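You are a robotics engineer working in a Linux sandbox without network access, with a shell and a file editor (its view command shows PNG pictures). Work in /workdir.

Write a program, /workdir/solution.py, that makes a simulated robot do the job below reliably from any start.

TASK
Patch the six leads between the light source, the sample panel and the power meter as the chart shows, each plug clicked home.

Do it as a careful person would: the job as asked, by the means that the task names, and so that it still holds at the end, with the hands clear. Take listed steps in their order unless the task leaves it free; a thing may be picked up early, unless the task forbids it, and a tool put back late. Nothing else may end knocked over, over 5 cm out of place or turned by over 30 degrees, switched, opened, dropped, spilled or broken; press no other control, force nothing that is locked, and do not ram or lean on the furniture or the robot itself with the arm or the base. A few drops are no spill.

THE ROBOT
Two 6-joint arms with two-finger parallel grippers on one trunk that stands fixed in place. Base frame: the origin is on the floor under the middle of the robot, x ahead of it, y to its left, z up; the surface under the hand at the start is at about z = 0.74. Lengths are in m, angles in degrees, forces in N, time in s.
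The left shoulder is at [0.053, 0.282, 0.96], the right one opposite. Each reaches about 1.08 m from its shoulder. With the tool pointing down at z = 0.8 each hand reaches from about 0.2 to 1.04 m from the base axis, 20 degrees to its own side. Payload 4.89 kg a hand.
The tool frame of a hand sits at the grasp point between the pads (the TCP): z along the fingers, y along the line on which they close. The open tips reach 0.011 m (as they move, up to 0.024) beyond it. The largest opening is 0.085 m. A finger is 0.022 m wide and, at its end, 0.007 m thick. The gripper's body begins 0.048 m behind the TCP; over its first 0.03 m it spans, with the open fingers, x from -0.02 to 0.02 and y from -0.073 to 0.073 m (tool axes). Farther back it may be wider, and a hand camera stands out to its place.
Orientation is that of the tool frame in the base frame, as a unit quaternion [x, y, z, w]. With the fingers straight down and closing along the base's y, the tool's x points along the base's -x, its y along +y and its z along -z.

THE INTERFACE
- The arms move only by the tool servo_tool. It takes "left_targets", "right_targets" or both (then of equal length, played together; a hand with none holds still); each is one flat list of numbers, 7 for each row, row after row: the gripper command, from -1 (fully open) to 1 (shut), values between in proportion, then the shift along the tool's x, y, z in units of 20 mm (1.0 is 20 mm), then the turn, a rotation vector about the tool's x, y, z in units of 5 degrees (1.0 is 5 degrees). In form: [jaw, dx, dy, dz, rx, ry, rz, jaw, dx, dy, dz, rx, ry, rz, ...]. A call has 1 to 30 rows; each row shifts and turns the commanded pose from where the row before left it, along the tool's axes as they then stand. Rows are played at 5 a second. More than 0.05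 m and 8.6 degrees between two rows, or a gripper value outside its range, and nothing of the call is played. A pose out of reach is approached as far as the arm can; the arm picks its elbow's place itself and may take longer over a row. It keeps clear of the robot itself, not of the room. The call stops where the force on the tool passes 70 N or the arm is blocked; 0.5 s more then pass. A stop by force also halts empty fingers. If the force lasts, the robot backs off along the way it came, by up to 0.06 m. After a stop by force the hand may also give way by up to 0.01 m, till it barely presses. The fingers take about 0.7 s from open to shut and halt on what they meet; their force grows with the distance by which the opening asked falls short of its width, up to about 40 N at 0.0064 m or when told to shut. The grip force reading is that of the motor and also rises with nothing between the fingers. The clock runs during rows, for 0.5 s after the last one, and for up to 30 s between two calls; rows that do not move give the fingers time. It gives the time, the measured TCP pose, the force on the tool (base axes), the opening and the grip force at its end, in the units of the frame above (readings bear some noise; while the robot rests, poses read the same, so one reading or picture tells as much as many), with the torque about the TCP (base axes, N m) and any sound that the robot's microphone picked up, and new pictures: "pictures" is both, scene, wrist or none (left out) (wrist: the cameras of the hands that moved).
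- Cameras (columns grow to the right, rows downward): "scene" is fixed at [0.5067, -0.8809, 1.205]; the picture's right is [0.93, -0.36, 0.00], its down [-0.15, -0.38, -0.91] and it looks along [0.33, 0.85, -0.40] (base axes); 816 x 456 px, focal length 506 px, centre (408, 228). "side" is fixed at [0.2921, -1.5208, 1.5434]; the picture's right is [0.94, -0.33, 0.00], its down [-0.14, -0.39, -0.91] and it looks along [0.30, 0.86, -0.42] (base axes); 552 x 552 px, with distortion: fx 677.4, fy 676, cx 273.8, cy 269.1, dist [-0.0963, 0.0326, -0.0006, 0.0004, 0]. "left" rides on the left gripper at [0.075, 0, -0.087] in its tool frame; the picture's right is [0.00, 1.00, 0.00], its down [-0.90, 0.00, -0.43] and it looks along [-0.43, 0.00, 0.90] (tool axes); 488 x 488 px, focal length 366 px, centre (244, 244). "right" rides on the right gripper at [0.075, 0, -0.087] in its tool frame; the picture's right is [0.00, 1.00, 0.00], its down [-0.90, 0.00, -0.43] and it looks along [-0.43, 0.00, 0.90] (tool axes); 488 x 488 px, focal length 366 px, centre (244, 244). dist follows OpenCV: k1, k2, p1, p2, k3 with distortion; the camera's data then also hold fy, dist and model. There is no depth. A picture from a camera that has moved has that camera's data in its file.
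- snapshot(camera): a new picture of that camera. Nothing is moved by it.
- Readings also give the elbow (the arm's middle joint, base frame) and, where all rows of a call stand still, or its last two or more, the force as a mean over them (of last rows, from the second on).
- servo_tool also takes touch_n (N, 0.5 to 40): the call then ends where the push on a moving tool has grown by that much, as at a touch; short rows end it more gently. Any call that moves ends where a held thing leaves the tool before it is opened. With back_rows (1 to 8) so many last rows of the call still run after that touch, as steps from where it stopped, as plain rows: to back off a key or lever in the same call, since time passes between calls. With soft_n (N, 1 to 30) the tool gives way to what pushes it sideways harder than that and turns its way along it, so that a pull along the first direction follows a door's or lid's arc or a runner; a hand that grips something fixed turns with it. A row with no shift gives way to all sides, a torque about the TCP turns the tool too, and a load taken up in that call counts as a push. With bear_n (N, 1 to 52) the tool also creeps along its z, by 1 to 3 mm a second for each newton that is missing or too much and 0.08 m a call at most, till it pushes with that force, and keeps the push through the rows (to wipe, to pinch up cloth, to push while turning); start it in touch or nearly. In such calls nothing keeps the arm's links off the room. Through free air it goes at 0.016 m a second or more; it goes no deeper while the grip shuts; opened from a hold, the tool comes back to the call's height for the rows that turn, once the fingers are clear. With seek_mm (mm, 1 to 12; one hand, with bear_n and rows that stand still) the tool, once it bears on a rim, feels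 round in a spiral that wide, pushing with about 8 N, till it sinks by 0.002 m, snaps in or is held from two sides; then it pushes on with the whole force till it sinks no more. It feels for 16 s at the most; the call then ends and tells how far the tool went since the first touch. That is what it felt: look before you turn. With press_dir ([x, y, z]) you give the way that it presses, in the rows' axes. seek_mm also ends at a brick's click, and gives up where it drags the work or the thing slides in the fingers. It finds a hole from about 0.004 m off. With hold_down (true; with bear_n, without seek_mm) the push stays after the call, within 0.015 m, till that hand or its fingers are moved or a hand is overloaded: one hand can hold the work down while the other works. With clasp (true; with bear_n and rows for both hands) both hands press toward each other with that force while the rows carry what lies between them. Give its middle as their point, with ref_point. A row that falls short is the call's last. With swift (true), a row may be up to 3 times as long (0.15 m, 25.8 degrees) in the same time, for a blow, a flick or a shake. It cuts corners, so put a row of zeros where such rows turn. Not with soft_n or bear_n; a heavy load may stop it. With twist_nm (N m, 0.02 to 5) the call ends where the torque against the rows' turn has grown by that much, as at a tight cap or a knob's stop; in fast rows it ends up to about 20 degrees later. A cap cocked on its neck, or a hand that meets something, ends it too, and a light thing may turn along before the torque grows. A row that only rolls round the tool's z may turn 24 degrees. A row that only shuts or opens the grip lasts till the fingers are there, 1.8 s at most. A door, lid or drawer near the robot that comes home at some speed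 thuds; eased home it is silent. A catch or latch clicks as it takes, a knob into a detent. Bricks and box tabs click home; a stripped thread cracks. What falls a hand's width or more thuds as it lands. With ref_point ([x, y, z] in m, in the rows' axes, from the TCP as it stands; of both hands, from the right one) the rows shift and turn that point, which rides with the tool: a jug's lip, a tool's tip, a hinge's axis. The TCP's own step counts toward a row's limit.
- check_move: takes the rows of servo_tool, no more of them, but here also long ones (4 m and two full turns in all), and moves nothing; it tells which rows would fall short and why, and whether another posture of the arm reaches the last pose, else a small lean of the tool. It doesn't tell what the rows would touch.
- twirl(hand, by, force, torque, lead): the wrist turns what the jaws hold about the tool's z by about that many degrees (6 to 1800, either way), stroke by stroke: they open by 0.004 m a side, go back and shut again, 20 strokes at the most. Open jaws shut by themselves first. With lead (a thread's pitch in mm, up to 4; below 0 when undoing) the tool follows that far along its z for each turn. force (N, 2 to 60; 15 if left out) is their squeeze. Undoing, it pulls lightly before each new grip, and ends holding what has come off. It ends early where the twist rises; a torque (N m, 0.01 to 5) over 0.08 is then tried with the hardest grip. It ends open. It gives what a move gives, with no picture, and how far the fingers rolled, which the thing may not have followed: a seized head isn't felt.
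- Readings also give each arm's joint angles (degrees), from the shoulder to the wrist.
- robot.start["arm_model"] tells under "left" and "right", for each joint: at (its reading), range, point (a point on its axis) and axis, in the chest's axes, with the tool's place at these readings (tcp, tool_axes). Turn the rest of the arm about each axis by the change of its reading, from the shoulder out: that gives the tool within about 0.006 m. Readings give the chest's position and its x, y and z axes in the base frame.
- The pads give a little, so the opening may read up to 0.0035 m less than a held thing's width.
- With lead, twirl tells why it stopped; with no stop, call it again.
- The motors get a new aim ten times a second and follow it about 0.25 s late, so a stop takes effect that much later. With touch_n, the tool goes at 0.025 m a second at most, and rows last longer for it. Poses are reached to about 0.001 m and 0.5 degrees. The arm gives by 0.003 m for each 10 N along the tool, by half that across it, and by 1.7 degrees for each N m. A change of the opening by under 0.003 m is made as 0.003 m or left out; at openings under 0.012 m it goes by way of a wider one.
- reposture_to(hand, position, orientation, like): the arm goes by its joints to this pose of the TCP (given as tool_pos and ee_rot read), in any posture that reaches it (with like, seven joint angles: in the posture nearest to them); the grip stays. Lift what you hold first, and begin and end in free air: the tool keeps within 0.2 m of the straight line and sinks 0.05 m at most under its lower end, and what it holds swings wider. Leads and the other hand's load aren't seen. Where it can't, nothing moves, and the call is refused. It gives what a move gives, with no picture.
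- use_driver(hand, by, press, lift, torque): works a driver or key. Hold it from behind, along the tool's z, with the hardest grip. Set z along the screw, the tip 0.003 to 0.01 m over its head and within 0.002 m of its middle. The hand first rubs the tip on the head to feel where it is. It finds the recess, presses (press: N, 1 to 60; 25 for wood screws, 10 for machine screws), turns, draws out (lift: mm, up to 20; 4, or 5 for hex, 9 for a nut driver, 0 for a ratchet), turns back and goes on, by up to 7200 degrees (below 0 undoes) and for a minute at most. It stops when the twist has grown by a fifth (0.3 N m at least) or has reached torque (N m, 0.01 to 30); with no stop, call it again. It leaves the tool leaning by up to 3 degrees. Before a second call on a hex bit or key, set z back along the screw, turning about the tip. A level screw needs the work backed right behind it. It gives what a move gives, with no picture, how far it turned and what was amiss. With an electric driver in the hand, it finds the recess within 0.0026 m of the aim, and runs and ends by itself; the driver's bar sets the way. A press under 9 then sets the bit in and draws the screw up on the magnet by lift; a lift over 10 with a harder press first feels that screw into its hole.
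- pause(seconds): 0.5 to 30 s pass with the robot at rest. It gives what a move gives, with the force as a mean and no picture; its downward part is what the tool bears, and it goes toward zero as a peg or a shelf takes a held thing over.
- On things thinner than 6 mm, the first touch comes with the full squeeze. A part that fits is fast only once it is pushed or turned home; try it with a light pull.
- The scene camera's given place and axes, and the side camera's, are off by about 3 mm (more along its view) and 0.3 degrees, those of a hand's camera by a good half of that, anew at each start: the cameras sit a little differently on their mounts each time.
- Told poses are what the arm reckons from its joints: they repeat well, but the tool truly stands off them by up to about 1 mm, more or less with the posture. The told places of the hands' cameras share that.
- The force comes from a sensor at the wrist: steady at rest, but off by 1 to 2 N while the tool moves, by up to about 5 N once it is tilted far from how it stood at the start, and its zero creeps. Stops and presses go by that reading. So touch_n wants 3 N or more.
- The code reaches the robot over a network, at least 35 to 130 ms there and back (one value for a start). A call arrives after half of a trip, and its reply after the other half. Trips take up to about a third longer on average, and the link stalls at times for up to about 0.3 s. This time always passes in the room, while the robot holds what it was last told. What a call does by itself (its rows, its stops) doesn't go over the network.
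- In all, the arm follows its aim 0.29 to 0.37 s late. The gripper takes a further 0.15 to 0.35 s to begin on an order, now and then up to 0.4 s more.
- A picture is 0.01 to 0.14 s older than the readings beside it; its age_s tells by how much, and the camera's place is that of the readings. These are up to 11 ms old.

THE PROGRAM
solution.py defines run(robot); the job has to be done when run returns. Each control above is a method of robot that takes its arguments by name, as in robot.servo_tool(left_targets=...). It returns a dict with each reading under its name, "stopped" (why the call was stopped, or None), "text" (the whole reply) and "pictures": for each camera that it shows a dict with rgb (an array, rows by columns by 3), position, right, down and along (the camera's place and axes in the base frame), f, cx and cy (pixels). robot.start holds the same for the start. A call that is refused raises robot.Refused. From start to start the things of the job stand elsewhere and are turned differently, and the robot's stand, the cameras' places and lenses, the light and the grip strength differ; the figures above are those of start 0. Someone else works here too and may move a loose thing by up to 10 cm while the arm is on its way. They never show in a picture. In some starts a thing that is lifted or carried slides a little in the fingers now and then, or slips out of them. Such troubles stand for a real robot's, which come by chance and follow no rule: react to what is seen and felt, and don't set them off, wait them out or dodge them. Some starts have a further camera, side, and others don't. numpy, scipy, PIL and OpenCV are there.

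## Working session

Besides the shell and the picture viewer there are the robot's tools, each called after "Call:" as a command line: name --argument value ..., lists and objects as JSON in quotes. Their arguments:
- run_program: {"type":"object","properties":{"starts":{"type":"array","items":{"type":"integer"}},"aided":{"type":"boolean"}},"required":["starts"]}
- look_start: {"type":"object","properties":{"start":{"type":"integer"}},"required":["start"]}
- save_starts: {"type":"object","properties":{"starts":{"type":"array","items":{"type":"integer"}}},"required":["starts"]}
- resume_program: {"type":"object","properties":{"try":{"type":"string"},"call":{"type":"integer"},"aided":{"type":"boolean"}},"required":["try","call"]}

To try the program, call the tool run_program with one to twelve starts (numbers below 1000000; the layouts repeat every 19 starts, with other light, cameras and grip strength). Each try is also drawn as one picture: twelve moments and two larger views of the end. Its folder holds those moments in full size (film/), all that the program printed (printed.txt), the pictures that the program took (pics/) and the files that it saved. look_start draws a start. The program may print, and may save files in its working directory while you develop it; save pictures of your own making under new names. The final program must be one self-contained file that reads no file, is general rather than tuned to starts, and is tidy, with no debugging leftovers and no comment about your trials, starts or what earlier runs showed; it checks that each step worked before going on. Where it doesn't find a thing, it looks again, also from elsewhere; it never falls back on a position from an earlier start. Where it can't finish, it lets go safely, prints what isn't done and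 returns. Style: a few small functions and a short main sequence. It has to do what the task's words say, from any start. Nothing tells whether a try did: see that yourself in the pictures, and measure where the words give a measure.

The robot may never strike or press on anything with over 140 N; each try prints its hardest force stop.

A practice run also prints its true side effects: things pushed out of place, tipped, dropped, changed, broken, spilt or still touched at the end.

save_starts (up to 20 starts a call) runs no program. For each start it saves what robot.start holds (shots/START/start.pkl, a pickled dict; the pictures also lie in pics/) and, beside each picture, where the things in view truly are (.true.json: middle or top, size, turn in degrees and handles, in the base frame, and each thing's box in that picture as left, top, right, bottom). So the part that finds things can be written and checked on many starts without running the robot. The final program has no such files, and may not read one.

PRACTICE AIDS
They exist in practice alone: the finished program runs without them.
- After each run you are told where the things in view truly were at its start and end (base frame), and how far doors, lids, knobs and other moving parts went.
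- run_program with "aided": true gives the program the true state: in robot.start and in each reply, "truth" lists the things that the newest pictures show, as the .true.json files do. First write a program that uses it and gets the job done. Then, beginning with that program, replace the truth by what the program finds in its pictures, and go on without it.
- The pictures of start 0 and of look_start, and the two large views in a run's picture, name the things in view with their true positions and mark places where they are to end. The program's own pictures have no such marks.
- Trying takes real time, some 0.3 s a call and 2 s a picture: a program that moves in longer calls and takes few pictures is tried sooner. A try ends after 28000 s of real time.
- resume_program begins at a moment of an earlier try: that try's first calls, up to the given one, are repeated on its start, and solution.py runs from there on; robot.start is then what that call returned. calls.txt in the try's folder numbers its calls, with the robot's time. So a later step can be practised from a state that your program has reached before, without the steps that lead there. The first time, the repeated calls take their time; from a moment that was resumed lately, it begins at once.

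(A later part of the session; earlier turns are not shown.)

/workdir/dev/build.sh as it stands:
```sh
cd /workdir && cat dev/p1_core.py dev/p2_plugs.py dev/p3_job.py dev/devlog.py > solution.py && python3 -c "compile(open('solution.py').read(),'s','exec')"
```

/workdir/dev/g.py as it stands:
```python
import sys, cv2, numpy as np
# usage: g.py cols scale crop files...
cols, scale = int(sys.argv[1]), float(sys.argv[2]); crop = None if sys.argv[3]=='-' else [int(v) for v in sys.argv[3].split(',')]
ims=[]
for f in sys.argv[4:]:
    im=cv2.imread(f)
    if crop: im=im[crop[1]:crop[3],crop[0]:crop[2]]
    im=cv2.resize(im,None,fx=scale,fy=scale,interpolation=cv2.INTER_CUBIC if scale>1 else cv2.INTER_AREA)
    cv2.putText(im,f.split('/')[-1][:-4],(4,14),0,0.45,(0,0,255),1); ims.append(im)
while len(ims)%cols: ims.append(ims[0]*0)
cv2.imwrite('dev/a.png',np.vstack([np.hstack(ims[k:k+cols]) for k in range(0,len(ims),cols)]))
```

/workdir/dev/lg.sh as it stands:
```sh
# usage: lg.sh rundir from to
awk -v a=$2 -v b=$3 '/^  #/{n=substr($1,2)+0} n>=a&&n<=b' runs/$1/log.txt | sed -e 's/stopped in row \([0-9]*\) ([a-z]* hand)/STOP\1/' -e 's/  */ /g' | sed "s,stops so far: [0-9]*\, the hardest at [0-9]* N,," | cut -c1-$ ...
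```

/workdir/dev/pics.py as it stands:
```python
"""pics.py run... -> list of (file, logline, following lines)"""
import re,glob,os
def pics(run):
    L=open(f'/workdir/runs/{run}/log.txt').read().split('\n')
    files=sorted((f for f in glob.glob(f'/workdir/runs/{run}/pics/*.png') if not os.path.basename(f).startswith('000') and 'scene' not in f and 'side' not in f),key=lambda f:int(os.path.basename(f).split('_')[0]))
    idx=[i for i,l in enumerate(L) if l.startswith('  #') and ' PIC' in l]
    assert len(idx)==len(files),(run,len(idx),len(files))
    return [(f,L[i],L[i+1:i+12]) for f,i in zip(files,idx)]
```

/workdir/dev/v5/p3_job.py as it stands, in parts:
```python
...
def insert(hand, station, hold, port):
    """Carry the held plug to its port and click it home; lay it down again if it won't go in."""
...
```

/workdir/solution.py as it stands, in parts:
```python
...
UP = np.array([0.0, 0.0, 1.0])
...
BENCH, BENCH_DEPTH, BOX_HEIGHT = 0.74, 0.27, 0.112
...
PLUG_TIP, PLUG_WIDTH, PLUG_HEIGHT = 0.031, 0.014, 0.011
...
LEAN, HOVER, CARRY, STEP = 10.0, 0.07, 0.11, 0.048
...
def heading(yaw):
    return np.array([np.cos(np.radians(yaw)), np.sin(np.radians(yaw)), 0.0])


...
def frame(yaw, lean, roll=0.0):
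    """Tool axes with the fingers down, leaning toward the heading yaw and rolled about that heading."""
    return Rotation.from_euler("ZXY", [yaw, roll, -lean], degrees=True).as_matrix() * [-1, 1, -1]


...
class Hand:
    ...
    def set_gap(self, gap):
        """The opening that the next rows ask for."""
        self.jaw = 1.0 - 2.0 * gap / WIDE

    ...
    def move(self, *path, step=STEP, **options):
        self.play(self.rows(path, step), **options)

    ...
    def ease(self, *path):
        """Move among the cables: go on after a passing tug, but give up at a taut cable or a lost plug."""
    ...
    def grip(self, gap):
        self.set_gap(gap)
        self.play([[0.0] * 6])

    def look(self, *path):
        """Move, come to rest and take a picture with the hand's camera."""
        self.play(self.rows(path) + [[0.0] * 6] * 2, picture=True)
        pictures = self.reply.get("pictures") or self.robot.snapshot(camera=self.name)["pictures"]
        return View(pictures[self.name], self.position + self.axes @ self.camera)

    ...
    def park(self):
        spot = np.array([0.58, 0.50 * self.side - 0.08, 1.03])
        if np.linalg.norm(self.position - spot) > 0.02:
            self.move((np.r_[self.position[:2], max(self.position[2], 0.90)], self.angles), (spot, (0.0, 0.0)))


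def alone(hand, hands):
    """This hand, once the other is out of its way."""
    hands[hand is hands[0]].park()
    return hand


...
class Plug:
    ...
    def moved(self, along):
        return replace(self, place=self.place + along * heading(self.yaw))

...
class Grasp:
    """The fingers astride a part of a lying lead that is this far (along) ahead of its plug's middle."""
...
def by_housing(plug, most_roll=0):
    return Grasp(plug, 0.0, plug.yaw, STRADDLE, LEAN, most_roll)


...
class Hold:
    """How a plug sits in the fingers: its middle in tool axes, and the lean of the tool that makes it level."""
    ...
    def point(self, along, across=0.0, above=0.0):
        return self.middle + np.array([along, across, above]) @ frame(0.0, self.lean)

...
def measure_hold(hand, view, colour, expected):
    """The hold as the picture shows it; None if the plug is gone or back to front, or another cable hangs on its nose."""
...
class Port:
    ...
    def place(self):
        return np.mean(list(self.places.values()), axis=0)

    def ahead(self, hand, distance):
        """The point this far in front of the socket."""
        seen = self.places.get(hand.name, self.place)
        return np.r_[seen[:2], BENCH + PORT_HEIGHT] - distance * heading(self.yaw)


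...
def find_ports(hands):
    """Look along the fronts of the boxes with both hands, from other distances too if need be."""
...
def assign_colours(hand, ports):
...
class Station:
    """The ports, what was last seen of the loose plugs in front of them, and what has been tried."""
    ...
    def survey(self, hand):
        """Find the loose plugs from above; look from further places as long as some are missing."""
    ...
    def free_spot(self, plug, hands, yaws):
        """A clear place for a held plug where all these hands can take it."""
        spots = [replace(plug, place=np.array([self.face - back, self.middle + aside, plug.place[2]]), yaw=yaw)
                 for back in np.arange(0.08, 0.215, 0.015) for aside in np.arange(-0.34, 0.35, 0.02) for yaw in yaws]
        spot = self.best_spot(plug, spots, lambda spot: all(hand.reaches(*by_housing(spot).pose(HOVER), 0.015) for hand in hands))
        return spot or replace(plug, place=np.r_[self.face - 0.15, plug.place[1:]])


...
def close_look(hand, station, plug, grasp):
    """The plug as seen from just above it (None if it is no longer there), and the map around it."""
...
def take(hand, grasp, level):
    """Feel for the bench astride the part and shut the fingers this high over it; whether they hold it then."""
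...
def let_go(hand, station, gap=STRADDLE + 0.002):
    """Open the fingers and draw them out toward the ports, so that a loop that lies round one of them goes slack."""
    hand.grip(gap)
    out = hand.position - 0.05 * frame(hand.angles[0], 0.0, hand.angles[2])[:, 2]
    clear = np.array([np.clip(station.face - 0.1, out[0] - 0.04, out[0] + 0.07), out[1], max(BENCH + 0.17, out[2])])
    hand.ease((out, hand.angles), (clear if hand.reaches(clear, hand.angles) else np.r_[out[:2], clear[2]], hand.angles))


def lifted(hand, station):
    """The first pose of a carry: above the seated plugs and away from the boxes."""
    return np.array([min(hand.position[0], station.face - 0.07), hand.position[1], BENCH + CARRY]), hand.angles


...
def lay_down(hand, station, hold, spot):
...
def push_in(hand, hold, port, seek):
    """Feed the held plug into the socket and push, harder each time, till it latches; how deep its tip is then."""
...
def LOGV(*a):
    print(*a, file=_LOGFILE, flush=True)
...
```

```bash
cd /workdir; python3 dev/jx.py -a 017_start50 017_start42 017_start40 017_start46 | cut -c1-150; grep -m1 -A0 '^survey' runs/017_start*/log.txt | cut -c1-330
```

```text
== 017_start50: 15 jobs, t=688.2, All six leads are patched.
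  #10 orange 1IN r (0.88,-0.29,91) boot/24 g7.9
  #20 orange 1IN r (0.82,-0.29,93) OK
  #36 orange B r (0.82,-0.22,55) relay
  #49 orange B l (0.75,-0.19,0) OK
  #66 blue 3OUT r (0.68,-0.24,76) OK
  #83 blue X r (0.70,-0.34,88) OK
  #99 yellow 2IN r (0.69,-0.12,-72) OK
  #115 yellow A l (0.69,-0.05,-46) OK
  #132 purple 3IN r (0.75,-0.13,-111) draw OK
  #151 green Y r (0.76,-0.24,68) OK
  #167 red 2OUT r (0.78,0.01,-63) draw OK
  #185 red Z r (0.77,0.08,-63) back draw OK
  #204 green 1OUT r (0.76,-0.31,68) OK
  #220 purple C l (0.81,-0.10,-153) boot/-9 g7.9
  #231 purple C l (0.78,-0.10,-124) OK
== 017_start42: 21 jobs, t=944.4, All six leads are patched.
  #10 orange B l (0.87,-0.16,82) nose/-27 g0.0
  #20 green Y r (0.87,-0.31,95) boot/21 g8.4
  #31 green Y r (0.79,-0.28,97) back OK
  #48 purple C l (0.85,0.02,-114) boot/-18 g7.9
  #60 purple C l (0.83,0.01,-100) housing/3 g14.9 relay
  #73 purple C l (0.78,0.02,-104) OK
  #89 orange 1IN r (0.87,-0.17,55) boot/-15 g7.9
  #100 orange 1IN r (0.82,-0.14,70) OK
  #116 orange B r (0.84,-0.09,47) relay
  #129 orange B l (0.76,-0.10,28) OK
  #146 yellow A l (0.67,0.06,-91) hold!f0.55b0.00
  #163 yellow A l (0.86,0.22,25) housing/-9 relay
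  #178 yellow A l (0.83,0.24,28) OK
  #194 yellow 2IN r (0.70,0.13,-92) OK
  #211 blue X r (0.71,-0.27,56) OK
  #227 blue 3OUT r (0.71,-0.19,45) OK
  #243 green 1OUT r (0.77,-0.23,94) draw OK
  #261 red 2OUT r (0.74,0.06,-86) draw OK
  #279 red Z l (0.78,0.12,-100) draw relay
  #295 red Z r (0.77,0.04,-100) draw OK
  #314 purple 3IN r (0.79,-0.03,-113) draw OK
== 017_start40: 22 jobs, t=888.7, All six leads are patched.
  #10 orange 1IN r (0.81,-0.28,55) housing/-12 g15.2 relay
  #23 orange 1IN r (0.77,-0.24,56) OK
  #39 orange B r (0.81,-0.19,29) relay
  #52 orange B l (0.76,-0.16,14) OK
  #69 yellow A l (0.62,-0.03,-97) OK
  #85 blue 3OUT r (0.64,-0.18,84) OK
  #102 blue X r (0.66,-0.25,85) land11.5
  #109 green Y r (0.71,-0.27,73) OK
  #125 red 2OUT r (0.72,0.04,-90) OK
  #141 purple 3IN r (0.73,-0.11,-96) draw OK
  #159 purple C l (0.78,-0.07,-138) boot g8.3
  #170 purple C l (0.78,-0.05,-131) boot/-3 g8.3
  #180 purple C l (0.78,-0.08,-127) housing/15 g15.2 relay
  #193 purple C l (0.71,-0.12,-128) draw OK
  #211 green 1OUT r (0.72,-0.34,73) fed2.8 sought 9.5 OK
  #229 blue X r (0.67,-0.25,87) boot g8.3
  #239 blue X r (0.66,-0.23,88) land11.3
  #246 blue X r (0.66,-0.23,92) boot g8.3
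  #256 blue X r (0.65,-0.21,91) fed0.1 sought 6.6 OK
  #273 yellow 2IN l (0.66,0.02,-96 X) boot g8.3
  #284 yellow 2IN l (0.69,0.06,-92) OK
  #300 red Z r (0.77,0.10,26) OK
== 017_start46: 20 jobs, t=818.9, All six leads are patched.
  #10 yellow A l (0.63,-0.02,-46) OK
  #27 yellow 2IN r (0.62,-0.10,-46) OK
  #44 purple C l (0.79,0.00,-63) housing/3 relay
  #58 purple C l (0.73,-0.08,-67) OK
  #74 orange 1IN r (0.81,-0.21,110) boot/24 g7.9
  #85 orange 1IN r (0.76,-0.23,105) OK
  #101 purple 3IN r (0.79,-0.07,-63) boot g8.3
  #111 purple 3IN r (0.78,-0.06,-64) g14.0 LOST#117 SNAG tug#118(2)
  #126 purple 3IN r (0.72,-0.08,-65) OK
  #142 blue 3OUT r (0.64,-0.23,90) OK
  #158 blue X r (0.67,-0.29,94) OK
  #174 green Y r (0.71,-0.27,65) draw hold!f0.73b0.00
  #193 green Y r (0.78,-0.38,-8) OK
  #209 green 1OUT r (0.71,-0.20,62) OK
  #225 red 2OUT r (0.73,0.01,-60) OK
  #241 red Z r (0.73,0.08,-68 X) boot g8.3
  #251 red Z r (0.74,0.14,-60) OK
  #267 orange B r (0.75,-0.16,79 X) boot g7.9
  #277 orange B r (0.70,-0.20,91) draw relay
  #292 orange B l (0.69,-0.10,92) draw OK
runs/017_start19/log.txt:survey r(0.690,-0.116,-106,0.8) r(0.739,-0.063,-106,0.8) o(0.815,-0.109,81,0.8) o(0.837,-0.177,82,0.8) y(0.682,0.034,-83,0.8) y(0.706,0.102,-83,0.8) g(0.751,-0.251,97,0.8) g(0.790,-0.312,97,0.8) b(0.685,-0.220,82,0.8) b(0.708,-0.288,82,0.8) p(0.831,0.062,-100,0.7) p(0.874,0.120,-100,0.7)
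--
runs/017_start20/log.txt:survey r(0.729,0.094,-82,0.8) r(0.704,0.038,-80,0.8) o(0.783,-0.069,62,0.8) o(0.781,-0.141,62,0.8) y(0.629,0.094,-98,0.9) y(0.674,0.163,-98,0.9) g(0.673,-0.133,102,0.8) g(0.719,-0.189,102,0.8) b(0.629,-0.234,104,0.9) b(0.675,-0.289,104,0.9) p(0.784,0.057,-90,0.8) p(0.816,0.122,-90,0.8)
--
runs/017_start40/log.txt:survey r(0.717,0.041,-90,0.8) r(0.749,0.106,-90,0.8) o(0.821,-0.210,54,0.8) o(0.811,-0.282,54,0.7) y(0.623,-0.035,-97,0.9) y(0.662,0.025,-97,0.8) g(0.711,-0.268,73,0.8) g(0.723,-0.338,73,0.8) b(0.638,-0.178,84,0.8) b(0.663,-0.247,84,0.8) p(0.732,-0.113,-96,0.8) p(0.771,-0.052,-96,0.8)
--
runs/017_start41/log.txt:survey r(0.703,-0.083,-92,0.7) r(0.737,-0.020,-92,0.7) o(0.794,-0.325,76,0.7) o(0.811,-0.395,75,0.7) y(0.628,-0.046,-69,0.8) y(0.628,0.030,-47,0.8) g(0.712,-0.225,70,0.7) g(0.721,-0.296,70,0.7) b(0.669,-0.342,70,0.8) b(0.660,-0.271,71,0.7) p(0.772,-0.113,-74,0.7) p(0.786,-0.042,-74,0.6)
--
runs/017_start42/log.txt:survey r(0.743,0.058,-86,0.8) r(0.771,0.125,-87,0.8) o(0.849,-0.093,82,0.7) o(0.873,-0.161,82,0.7) y(0.669,0.064,-91,0.9) y(0.702,0.128,-91,0.8) g(0.830,-0.247,95,0.8) g(0.867,-0.308,94,0.7) b(0.706,-0.267,56,0.8) b(0.709,-0.195,63,0.8) p(0.792,-0.029,-114,0.8) p(0.848,0.016,-115,0.7)
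--
runs/017_start43/log.txt:survey r(0.732,0.083,-82,0.8) r(0.708,0.015,-83,0.8) o(0.797,-0.177,58,0.7) o(0.792,-0.248,57,0.6) y(0.645,0.095,-93,0.8) y(0.680,0.158,-93,0.8) g(0.644,-0.056,116,0.8) g(0.702,-0.100,116,0.8) b(0.641,-0.177,81,0.8) b(0.661,-0.254,75,0.8) p(0.742,-0.017,-87,0.7) p(0.771,0.049,-86,0.7)
--
runs/017_start44/log.txt:survey r(0.826,-0.169,-96,0.8) r(0.866,-0.109,-96,0.7) o(0.782,-0.194,91,0.8) o(0.815,-0.259,91,0.8) y(0.665,-0.085,-93,0.9) y(0.700,-0.022,-93,0.8) g(0.700,-0.222,84,0.8) g(0.725,-0.289,84,0.8) b(0.688,-0.342,84,0.8) b(0.713,-0.410,83,0.8) p(0.817,-0.072,-89,0.8) p(0.848,-0.008,-89,0.6)
--
runs/017_start46/log.txt:survey r(0.736,0.009,-60,0.7) r(0.732,0.081,-60,0.7) o(0.764,-0.158,109,0.7) o(0.816,-0.208,109,0.7) y(0.628,-0.099,-70,0.8) y(0.629,-0.024,-46,0.7) g(0.712,-0.197,64,0.7) g(0.713,-0.270,64,0.7) b(0.637,-0.229,89,0.8) b(0.669,-0.294,89,0.8) p(0.796,-0.073,-62,0.6) p(0.795,-0.001,-62,0.6)
--
runs/017_start47/log.txt:survey r(0.710,0.009,-96,0.8) r(0.669,-0.052,-99,0.7) o(0.776,-0.345,62,0.8) o(0.775,-0.414,62,0.8) y(0.620,-0.190,-98,0.8) y(0.661,-0.130,-98,0.8) g(0.773,-0.182,86,0.7) g(0.801,-0.249,86,0.7) b(0.630,-0.358,92,0.9) b(0.664,-0.422,89,0.8) p(0.780,0.016,-56,0.7) p(0.792,-0.055,-54,0.7)
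--
runs/017_start48/log.txt:survey r(0.726,-0.009,-77,0.8) r(0.744,0.061,-77,0.8) o(0.763,-0.195,71,0.8) o(0.774,-0.259,69,0.8) y(0.645,0.003,-90,0.9) y(0.614,-0.062,-90,0.9) g(0.655,-0.092,77,0.8) g(0.672,-0.162,77,0.8) b(0.636,-0.262,94,0.9) b(0.672,-0.324,93,0.8) p(0.808,-0.091,-73,0.7) p(0.821,-0.019,-73,0.7)
--
runs/017_start50/log.txt:survey r(0.778,0.012,-63,0.8) r(0.776,0.084,-62,0.8) o(0.847,-0.224,91,0.8) o(0.880,-0.289,90,0.8) y(0.689,-0.123,-72,0.9) y(0.695,-0.051,-56,0.8) g(0.764,-0.313,68,0.8) g(0.758,-0.242,68,0.8) b(0.685,-0.243,75,0.9) b(0.693,-0.335,70,0.8) p(0.751,-0.132,-111,0.8) p(0.804,-0.082,-110,0.8)
--
runs/017_start51/log.txt:survey r(0.759,0.024,-89,0.8) r(0.796,0.094,-92,0.8) o(0.855,-0.259,62,0.8) o(0.855,-0.188,62,0.7) y(0.680,-0.067,-81,0.8) y(0.701,0.001,-81,0.8) g(0.721,-0.155,99,0.8) g(0.758,-0.226,83,0.8) b(0.706,-0.267,88,0.8) b(0.676,-0.202,88,0.8) p(0.861,-0.025,-68,0.7) p(0.867,0.050,-72,0.7)
```

```bash
cd /workdir; cp dev/g.py /tmp/g0.py; python3 - <<'E'
import cv2,numpy as np
fs=[f'/workdir/runs/017_start{r}/pics/000_scene.png' for r in (50,51,41,19)]
ims=[cv2.imread(f) for f in fs]
print([i.shape for i in ims])
cv2.imwrite('dev/a.png',np.vstack([np.hstack(ims[:2]),np.hstack(ims[2:])]))
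E
```

```text
[(456, 816, 3), (456, 816, 3), (456, 816, 3), (456, 816, 3)]
```

View /workdir/dev/a.png

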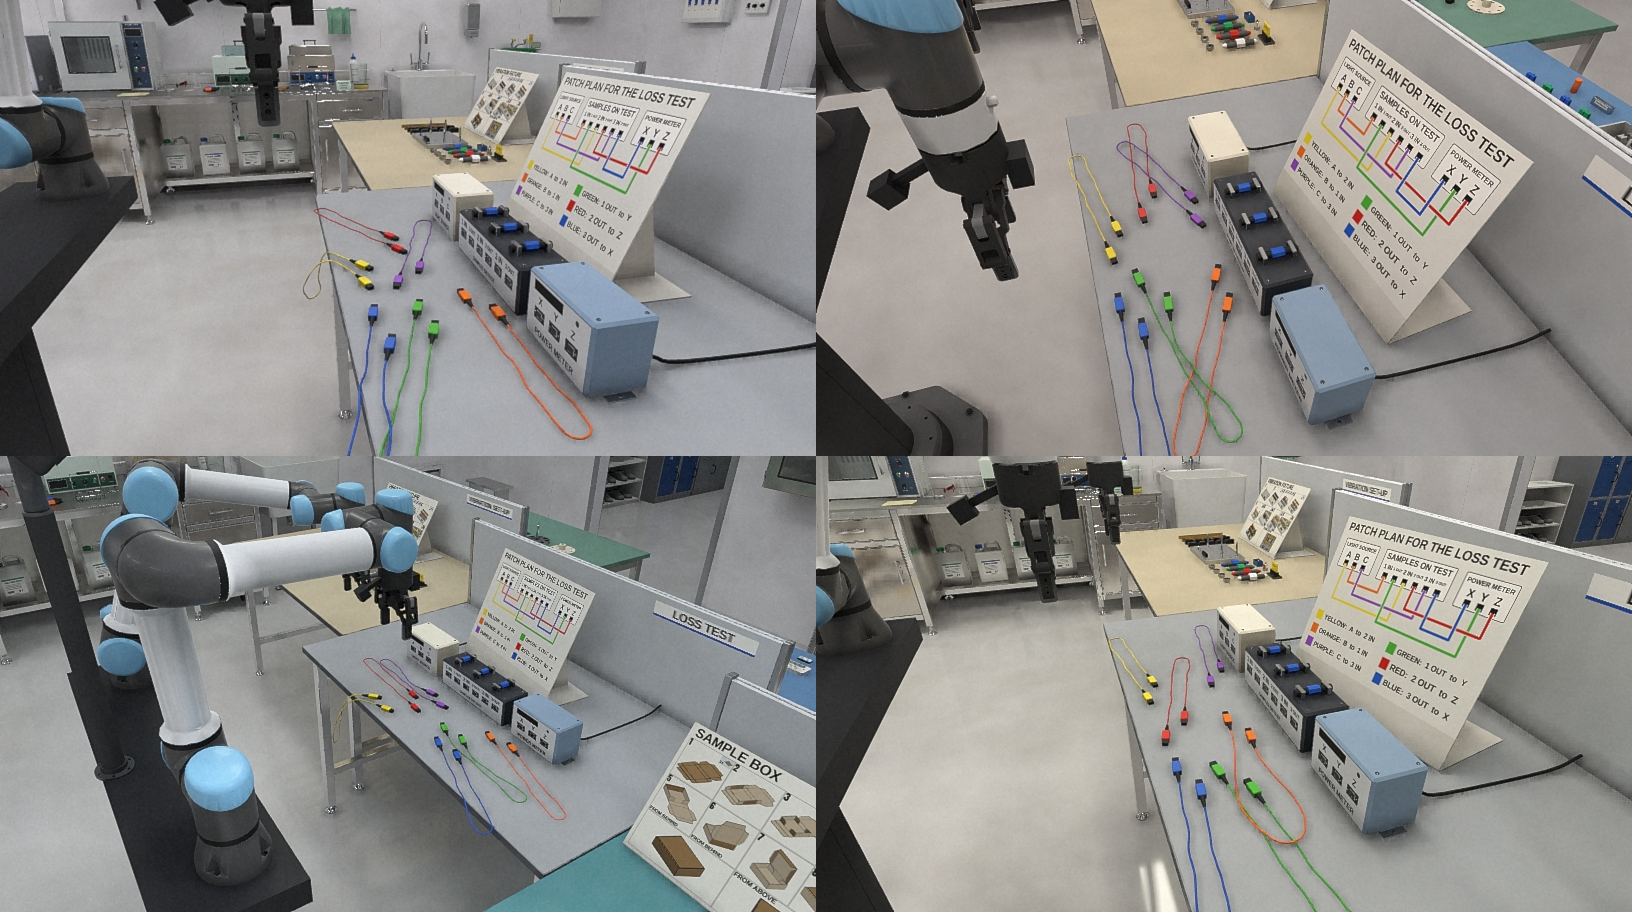

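```bash
cd /workdir; cat > dev/sm.py <<'E'
"""sm.py scale cols crop RUN:n,n,n RUN:n ... : chosen wrist pictures from several runs"""
import sys,cv2,numpy as np
sys.path.insert(0,'/workdir/dev')
from pics import pics
sc,cols=float(sys.argv[1]),int(sys.argv[2]); c=[int(v) for v in sys.argv[3].split(',')] if sys.argv[3]!='-' else [0,0,488,488]; T=[]
for arg in sys.argv[4:]:
    run,ns=arg.split(':')
    P=[(int(l.split()[0][1:]),f,nx) for f,l,nx in pics(run)]
    for want in map(int,ns.split(',')):
        n,f,nx=next(p for p in P if p[0]>=want)
        im=cv2.resize(cv2.imread(f)[c[1]:c[3],c[0]:c[2]],None,fx=sc,fy=sc,interpolation=cv2.INTER_AREA if sc<1 else cv2.INTER_CUBIC)[::-1,::-1].copy()
        cv2.putText(im,f'{run[9:]}#{n} '+nx[0][:6],(2,11),0,.45,(255,255,0),1); T.append(im)
h,w=T[0].shape[:2]; M=np.zeros((-(-len(T)//cols)*h,cols*w,3),np.uint8)
for k,i in enumerate(T): M[k//cols*h:k//cols*h+h,k%cols*w:k%cols*w+w]=i
cv2.imwrite('/workdir/dev/a.png',M)
E
python3 dev/sm.py 0.8 5 74,110,414,420 017_start20:230 017_start40:103,240,274 017_start42:164 017_start43:174,255,266 017_start44:197,232,258,265,275 017_start46:242,268 017_start47:106,290,310,358,431
```

```text
(no output)
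```

View /workdir/dev/a.png

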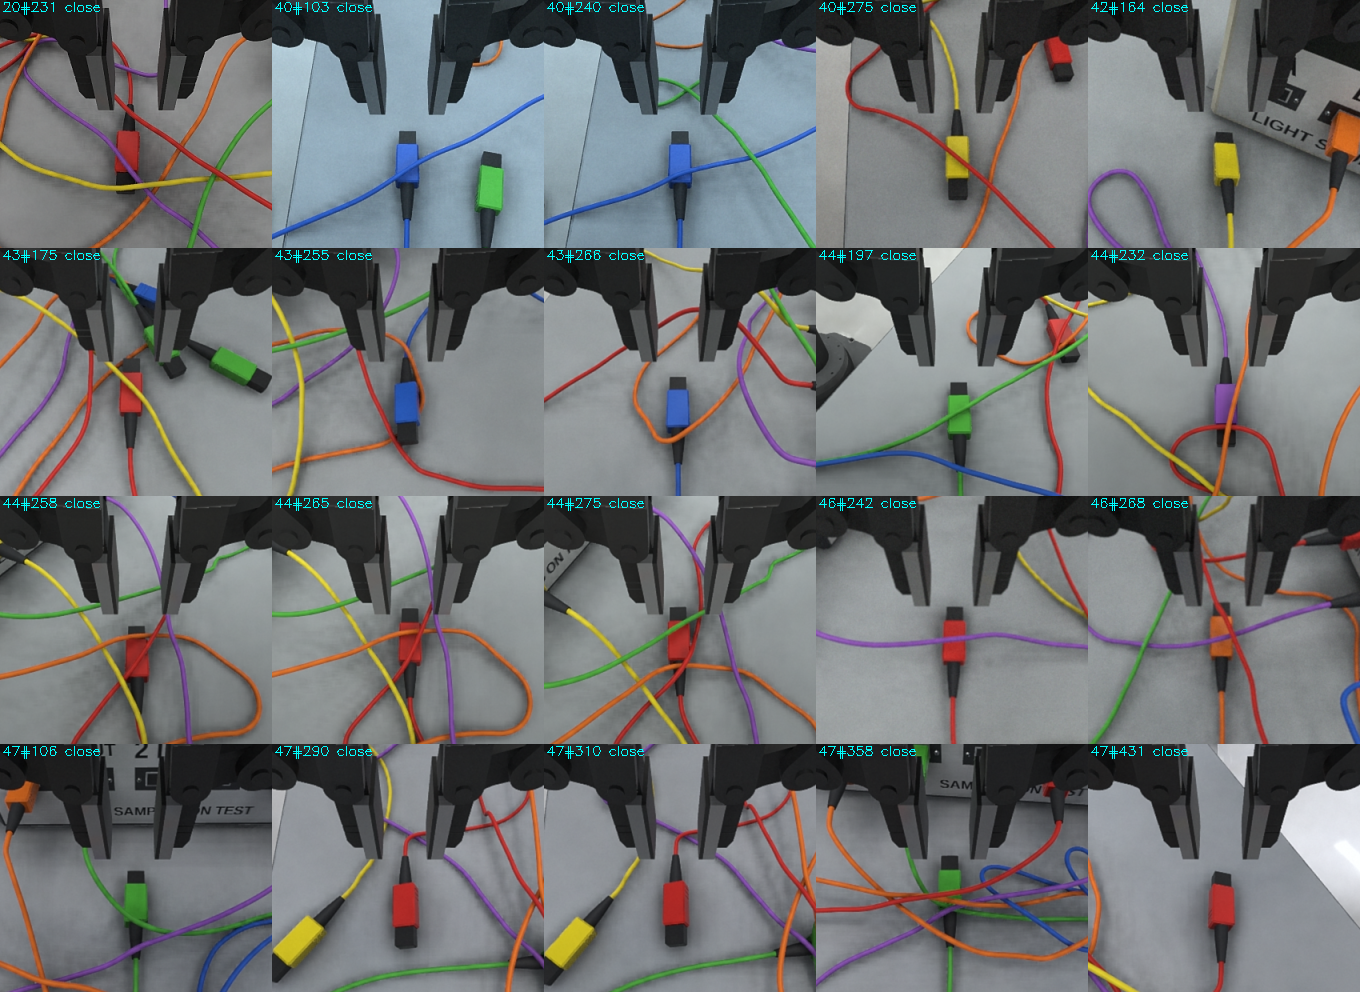

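```bash
cd /workdir; python3 dev/jx.py -a 017_start47 | cut -c1-150;  sh dev/lg.sh 017_start47 10 14 200 | head; grep -A13 -m1 '^A ' runs/017_start47/log.txt | cut -c1-150
```

```text
== 017_start47: 38 jobs, t=1337.8, All six leads are patched.
  #10 green 1OUT r (0.80,-0.25,86) housing/-12 g15.2 relay
  #23 green 1OUT r (0.73,-0.24,88) OK
  #39 purple 3IN r (0.79,-0.05,-54) OK
  #55 purple C l (0.78,0.02,-72) OK
  #72 orange 1IN r (0.78,-0.35,63) OK
  #89 orange B r (0.78,-0.41,80) OK
  #105 green Y r (0.77,-0.16,-1) land8.1
  #112 yellow A r (0.62,-0.19,-96) OK
  #128 blue 3OUT r (0.67,-0.25,-121) draw OK
  #146 blue X r (0.68,-0.19,153) boot g8.3
  #156 blue X r (0.67,-0.20,122) OK
  #172 red 2OUT r (0.67,-0.06,-111) draw OK
  #190 red Z r (0.69,-0.08,-125) g15.2 relay
  #203 red Z l (0.69,-0.10,-143) draw relay
  #219 red Z r (0.70,-0.12,-75) g14.7 relay
  #233 red Z r (0.70,-0.12,-78) boot g8.3
  #243 red Z r (0.68,-0.12,-83) g14.7 relay
  #256 red Z r (0.68,-0.12,-84) g14.7 relay
  #269 red Z r (0.68,-0.12,-85) boot g8.3
  #279 red Z r (0.70,-0.12,-90) boot g8.0
  #289 red Z r (0.68,-0.12,-92) nose g13.6
  #299 red Z r (0.70,-0.12,-94) nose g13.1
  #309 red Z r (0.68,-0.12,-96) nose g13.1
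  #319 red Z r (0.70,-0.13,-96) g14.7 draw relay
  #334 red Z r (0.68,-0.12,-97) g15.2 draw relay
  #349 red Z r cable76 g0.0
  #357 green Y r (0.77,-0.16,5 s0.54 X) boot land6.9
  #364 green Y r cable61 g1.9
  #373 green Y r (0.70,-0.18,10) OK
  #389 yellow 2IN r (0.62,-0.14,-135) OK
  #405 red Z r (0.68,-0.13,-107) boot g8.3
  #415 red Z r (0.66,-0.13,-114) g14.7 draw relay
  #430 red Z r (0.67,-0.14,-116) g14.7 relay LOST#436 SNAG INTERRUPTED
  #440 red Z r (0.68,-0.16,-101) g14.7 relay
  #453 red Z r (0.68,-0.18,-100) g14.7 relay
  #466 red Z r (0.68,-0.20,-99) g14.7 relay
  #479 red Z r (0.68,-0.22,-97) g14.7 relay
  #492 red Z r (0.68,-0.24,-92) OK
 #10 t=22.3 r n=10 p=[ 0.6642 -0.1999 1.1104] a=[ 0.2 -0.2 0.1] f=[0.2 0.2 0. ] g=85.1 PIC 
survey r(0.710,0.009,-96,0.8) r(0.669,-0.052,-99,0.7) o(0.776,-0.345,62,0.8) o(0.775,-0.414,62,0.8) y(0.620,-0.190,-98,0.8) y(0.661,-0.130,-98,0.8) g(0.773,-0.182,86,0.7) g(0.801,-0.249,86,0.7) b(0.63
JOB green 1 OUT right 0.0 -12.0
 #11 t=27.8 r n=17 p=[ 0.7817 -0.2526 0.8384] a=[ 85.7 9.9 -12. ] f=[0.5 0.4 0.4] g=19.2 PIC 
close (0.8009,-0.2503,85.9,0.77,False)
grasp 0.0 -12.0
 #12 t=29.0 r n=2 p=[ 0.7816 -0.2526 0.8384] a=[ 86.3 9.9 -12. ] f=[0.2 0. 0.6] g=19.2 
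 #13 t=32.9 r n=2 p=[ 0.7962 -0.2546 0.7681] a=[ 85.6 9.8 -11.9] f=[0.1 0.1 0.8] g=19.2 {'touch_n': 4} STOP2: TOUCH 
touch -0.0
 #14 t=33.9 r n=1 p=[ 0.7964 -0.2536 0.7681] a=[ 86. 10.4 -12. ] f=[-0.1 0.2 0.5] g=19.2 
A -0.1 {'left': array([0.8555, 0.1059, 0.7859])}
 B -0.1 {'left': array([0.8554, 0.0619, 0.7859])}
 C -0.1 {'left': array([0.8553, 0.0179, 0.7859])}
 1 IN -0.1 {'left': array([ 0.8555, -0.0902,  0.7852]), 'right': array([ 0.8545, -0.0902,  0.7855])}
 1 OUT -0.1 {'left': array([ 0.8554, -0.1342,  0.7852]), 'right': array([ 0.8544, -0.1342,  0.7855])}
 2 IN -0.1 {'left': array([ 0.8552, -0.1782,  0.7852]), 'right': array([ 0.8543, -0.1783,  0.7855])}
 2 OUT -0.1 {'right': array([ 0.8544, -0.2223,  0.7854])}
 3 IN -0.1 {'right': array([ 0.8546, -0.2663,  0.7854])}
 3 OUT -0.1 {'right': array([ 0.8545, -0.3103,  0.7854])}
 X -0.1 {'right': array([ 0.8545, -0.4181,  0.7858])}
 Y -0.1 {'right': array([ 0.8544, -0.4621,  0.7858])}
 Z -0.1 {'right': array([ 0.8543, -0.5061,  0.7858])}

  #9 t=19.6 r n=6 p=[ 0.7241 -0.1705  0.9998] a=[-0.3 65.3  0. ] f=[0.8 2.6 1.1] g=85.1  PIC  
```

```bash
cd /workdir; cat > dev/dbg_tail.py <<'E'


def turn_over(robot, giver, taker, station, plug):
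    def pose(hand, hold, back=0.0):
        angles = (0.0, hold.lean, -45.0 * hand.side)
        return meeting - frame(*angles) @ (hold.middle + back * UP), angles

    meeting = np.array([station.face - 0.17, station.middle, BENCH + 0.13])
    taker.park()
    nose = Grasp(plug.moved(0.031), 0.031, plug.yaw, 0.017, 0.0)
    plug, bench = close_look(giver, station, plug, nose)
    nose = Grasp(plug.moved(0.031), 0.031, plug.yaw, 0.017, 0.0)
    take(giver, nose, 0.003)
    given = Hold((plug.place - giver.position) @ giver.axes * [1, 0, 1], 0.0)
    giver.ease(lifted(giver, station), pose(giver, given))
    position, angles = by_housing(plug).pose(0.0035)
    taken = Hold((plug.place - position) @ frame(*angles), LEAN)
    taker.set_gap(0.028)
    taker.look(pose(taker, taken, 0.12), pose(taker, taken, 0.04))
    LOGV("wanted", pose(taker, taken))
    taker.move(pose(taker, taken), touch_n=4)
    taker.look()
    robot.snapshot(camera="scene")
    taker.grip(0.0)
    taker.look()
    giver.grip(0.017)
    giver.move(pose(giver, given, 0.08))
    giver.park()
    taker.ease(taken.pose(meeting + PLUG_TIP * heading(0.0), 0.0))
    taker.look()
    return taken


class Rolled(Hold):
    roll = 0.0
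    def pose(self, tip, yaw):
        return tip - frame(yaw, self.lean, self.roll) @ self.point(PLUG_TIP), (yaw, self.lean, self.roll)


def run(robot):
    hands = left, right = [Hand(robot, "left"), Hand(robot, "right")]
    ports = find_ports(hands)
    assign_colours(right, ports)
    station = Station(ports)

    def pick(colour, key):
        station.survey(alone(right, hands))
        plug = min((p for p in station.plugs if p.colour == colour), key=key)
        plug, bench = close_look(right, station, plug, by_housing(plug))
        take(right, by_housing(plug), 0.0035)
        return plug, Hold((plug.place - right.position) @ right.axes * [1, 0, 1], right.angles[1])

    plug, hold = pick("yellow", lambda p: p.place[1])
    spot = station.free_spot(plug, hands, [0.0])
    lay_down(right, station, hold, spot)
    hold = turn_over(robot, left, right, station, spot)
    lay_down(right, station, hold, spot)
    station.survey(right)
    hold = turn_over(robot, left, right, station, min((p for p in station.plugs if p.colour == "yellow"), key=spot.distance))
    if right.gap > 0.013:
        insert(right, station, hold, ports[5])
    else:
        lay_down(right, station, hold, spot)
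    for colour, port, roll in (("blue", ports[9], 5.0), ("blue", ports[8], 10.0), ("green", ports[10], -15.0)):
        plug, hold = pick(colour, lambda p: p.place[1])
        waiting = port.ahead(right, 0.03) + 0.02 * UP
        right.ease(lifted(right, station), hold.pose(waiting - 0.025 * heading(port.yaw) + 0.02 * UP, port.yaw), hold.pose(waiting, port.yaw))
        seen = measure_hold(right, right.look(), colour, hold)
        hold = Rolled(seen.middle, seen.lean); hold.roll = roll
        right.heard = ""
        print(colour, roll, push_in(right, hold, port, 4), right.heard, right.gap)
        port.filled = True
        let_go(right, station)
E
sh dev/build.sh; cat dev/dbg_tail.py >> solution.py
```

```text
(no output)
```

Call:
run_program --starts '[0]' --aided true

```text
start 0: the program crashed; ended at 73 s after 29 calls; force stops 0; side effects: none; picture: runs/018_start0/film.png
truly, at the start (base frame, m): yellow test lead middle [0.669, 0.237, 0.742]; yellow test plug middle [0.682, 0.036, 0.745], turned -172.0 degrees; yellow test plug middle [0.705, 0.105, 0.745], turned -172.0 degrees; orange test lead middle [0.804, -0.302, 0.743]; orange test plug middle [0.814, -0.108, 0.745], turned -8.0 degrees; orange test plug middle [0.837, -0.177, 0.745], turned -8.0 degrees; purple test lead middle [0.878, 0.256, 0.742]; purple test plug middle [0.831, 0.064, 0.745], turned 170.0 degrees; purple test plug middle [0.874, 0.123, 0.745], turned 170.0 degrees; green test lead middle [0.789, -0.448, 0.742]; green test plug middle [0.751, -0.252, 0.745], turned 7.0 degrees; green test plug middle [0.791, -0.313, 0.745], turned 7.0 degrees; red test lead middle [0.76, 0.072, 0.742]; red test plug middle [0.69, -0.115, 0.745], turned 164.0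 degrees; red test plug middle [0.739, -0.061, 0.745], turned 164.0 degrees; blue test lead middle [0.672, -0.422, 0.742]
truly, at the end (base frame, m): yellow test lead middle [0.62, 0.066, 0.686]; yellow test plug middle [0.79, -0.01, 0.746], turned -91.0 degrees; yellow test plug middle [0.694, 0.101, 0.746], turned -129.0 degrees; orange test lead middle [0.804, -0.302, 0.743]; orange test plug middle [0.814, -0.108, 0.745], turned -8.0 degrees; orange test plug middle [0.837, -0.177, 0.745], turned -8.0 degrees; purple test lead middle [0.878, 0.256, 0.742]; purple test plug middle [0.831, 0.064, 0.745], turned 170.0 degrees; purple test plug middle [0.874, 0.123, 0.745], turned 170.0 degrees; green test lead middle [0.789, -0.448, 0.742]; green test plug middle [0.751, -0.252, 0.745], turned 7.0 degrees; green test plug middle [0.791, -0.313, 0.745], turned 7.0 degrees; red test lead middle [0.76, 0.072, 0.742]; red test plug middle [0.69, -0.115, 0.745], turned 164.0 degrees; red test plug middle [0.739, -0.061, 0.745], turned 164.0 degrees; blue test lead middle [0.672, -0.422, 0.742]
Traceback (most recent call last):
  File "solution.py", line 1057, in run
    hold = turn_over(robot, left, right, station, spot)
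  File "solution.py", line 1016, in turn_over
    giver.ease(lifted(giver, station), pose(giver, given))
    ~~~~~~~~~~^^^^^^^^^^^^^^^^^^^^^^^^^^^^^^^^^^^^^^^^^^^^
  File "solution.py", line 137, in ease
    raise Interrupted(self, self.reply["stopped"])
<run_path>.Interrupted: stopped in row 3 (left hand): the held thing left the tool; the commanded pose is now the measured one
```

```bash
cd /workdir; sh dev/lg.sh 018_start0 10 40 220 | grep -v '^ [A-Z0-9]'
```

```text
 #10 t=23.6 r n=10 p=[ 0.7137 -0.1005 1.1098] a=[-0. -0. 0.1] f=[-0.1 0.4 0. ] g=85.1 PIC 
survey r(0.690,-0.114,-106,0.8) r(0.739,-0.061,-106,0.8) o(0.814,-0.107,81,0.8) o(0.837,-0.175,81,0.8) y(0.682,0.036,-83,0.8) y(0.706,0.104,-82,0.8) g(0.751,-0.249,97,0.8) g(0.790,-0.309,97,0.8) b(0.685,-0.218,82,0.9) b(
 #11 t=28.7 r n=16 p=[0.6812 0.04 0.8356] a=[-82.9 10. -0.2] f=[ 0.5 -0.5 1.6] g=19.1 PIC 
close (0.6819,0.0361,-82.9,0.84,False)
 #12 t=30.2 r n=3 p=[0.6817 0.0403 0.7848] a=[-82.9 10. -0.2] f=[ 0.1 -0.1 1.2] g=19.1 
 #13 t=32.0 r n=1 p=[0.6812 0.0398 0.7651] a=[-82.8 10.3 0.2] f=[0.2 0. 2.3] g=19.1 {'touch_n': 4} STOP1: TOUCH 
touch -0.2
 #14 t=32.8 r n=1 p=[0.6814 0.0409 0.7682] a=[-82.8 9.8 0.4] f=[ 0.4 -0.7 0.8] g=19.1 
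 #15 t=34.1 r n=1 p=[0.6815 0.0408 0.7691] a=[-82.9 9.5 -0. ] f=[ 0.3 -0.7 1.4] g=14.5 
gap 14.5
 #16 t=38.0 r n=3 p=[0.6813 0.0408 0.8496] a=[-82.9 9.7 -0. ] f=[ 0.2 -0.1 0.7] g=14.5 {'touch_n': 9.0} 
 #17 t=43.7 r n=10 p=[ 0.7892 -0.02 0.85 ] a=[ 0.1 9.4 -0. ] f=[-1. 0.7 0. ] g=14.5 {'touch_n': 9.0} 
 #18 t=47.0 r n=2 p=[ 0.7899 -0.0202 0.7831] a=[ 0.1 9.5 -0.1] f=[-0.9 0.1 0. ] g=14.5 {'touch_n': 9.0} 
 #19 t=48.7 r n=1 p=[ 0.7899 -0.0201 0.7689] a=[ 0.1 9.4 -0.1] f=[-1. 0.6 0.9] g=14.5 {'touch_n': 3} STOP1: TOUCH 
 #20 t=49.9 r n=1 p=[ 0.7898 -0.02 0.769 ] a=[-0.4 9.9 -0.2] f=[-1.1 0.4 0.4] g=21.2 
 #21 t=52.6 r n=2 p=[ 0.7897 -0.0205 0.8189] a=[-0.4 9.9 -0.2] f=[-0.6 0.1 -0.2] g=21.2 {'touch_n': 9.0} 
 #22 t=57.0 r n=3 p=[ 0.8044 -0.021 0.91 ] a=[-0.4 9.9 -0.2] f=[-0.7 0.3 0. ] g=21.2 {'touch_n': 9.0} 
 #23 t=61.3 r n=14 p=[ 0.5827 -0.5802 1.0276] a=[ 0.2 -0.1 0.2] f=[-0.2 0.2 -0.7] g=21.2 
 #24 t=64.9 l n=15 p=[ 0.7928 -0.0203 0.8316] a=[-0.3 -0. 0. ] f=[ 0.7 -0.4 0.3] g=19.1 PIC 
close (0.7959,-0.0192,-1.7,0.85,False)
 #25 t=66.3 l n=3 p=[ 0.8274 -0.0196 0.7841] a=[-1.3 -0. 0. ] f=[ 0.5 -0.4 0.9] g=16.1 
 #26 t=68.1 l n=1 p=[ 0.8266 -0.0206 0.7644] a=[-1.8 -0. 0. ] f=[ 0.1 -0.7 0.9] g=16.1 {'touch_n': 4} STOP1: TOUCH 
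touch 0.7
 #27 t=69.0 l n=1 p=[ 0.8268 -0.0197 0.7665] a=[-1.8 -0. 0. ] f=[ 0.1 -0.7 0. ] g=16.1 
 #28 t=70.2 l n=1 p=[ 0.8268 -0.0197 0.7665] a=[-1.8 -0. 0. ] f=[ 0. -0.8 0. ] g=11.5 
gap 11.5
 #29 t=73.4 l n=3 p=[ 0.8268 -0.0194 0.8319] a=[-1.8 -0. 0. ] f=[-0.2 -0.2 -0.2] g=0.0 {'touch_n': 9.0} STOP3: the held thing left the tool; the commanded pose is now the measured one 
```

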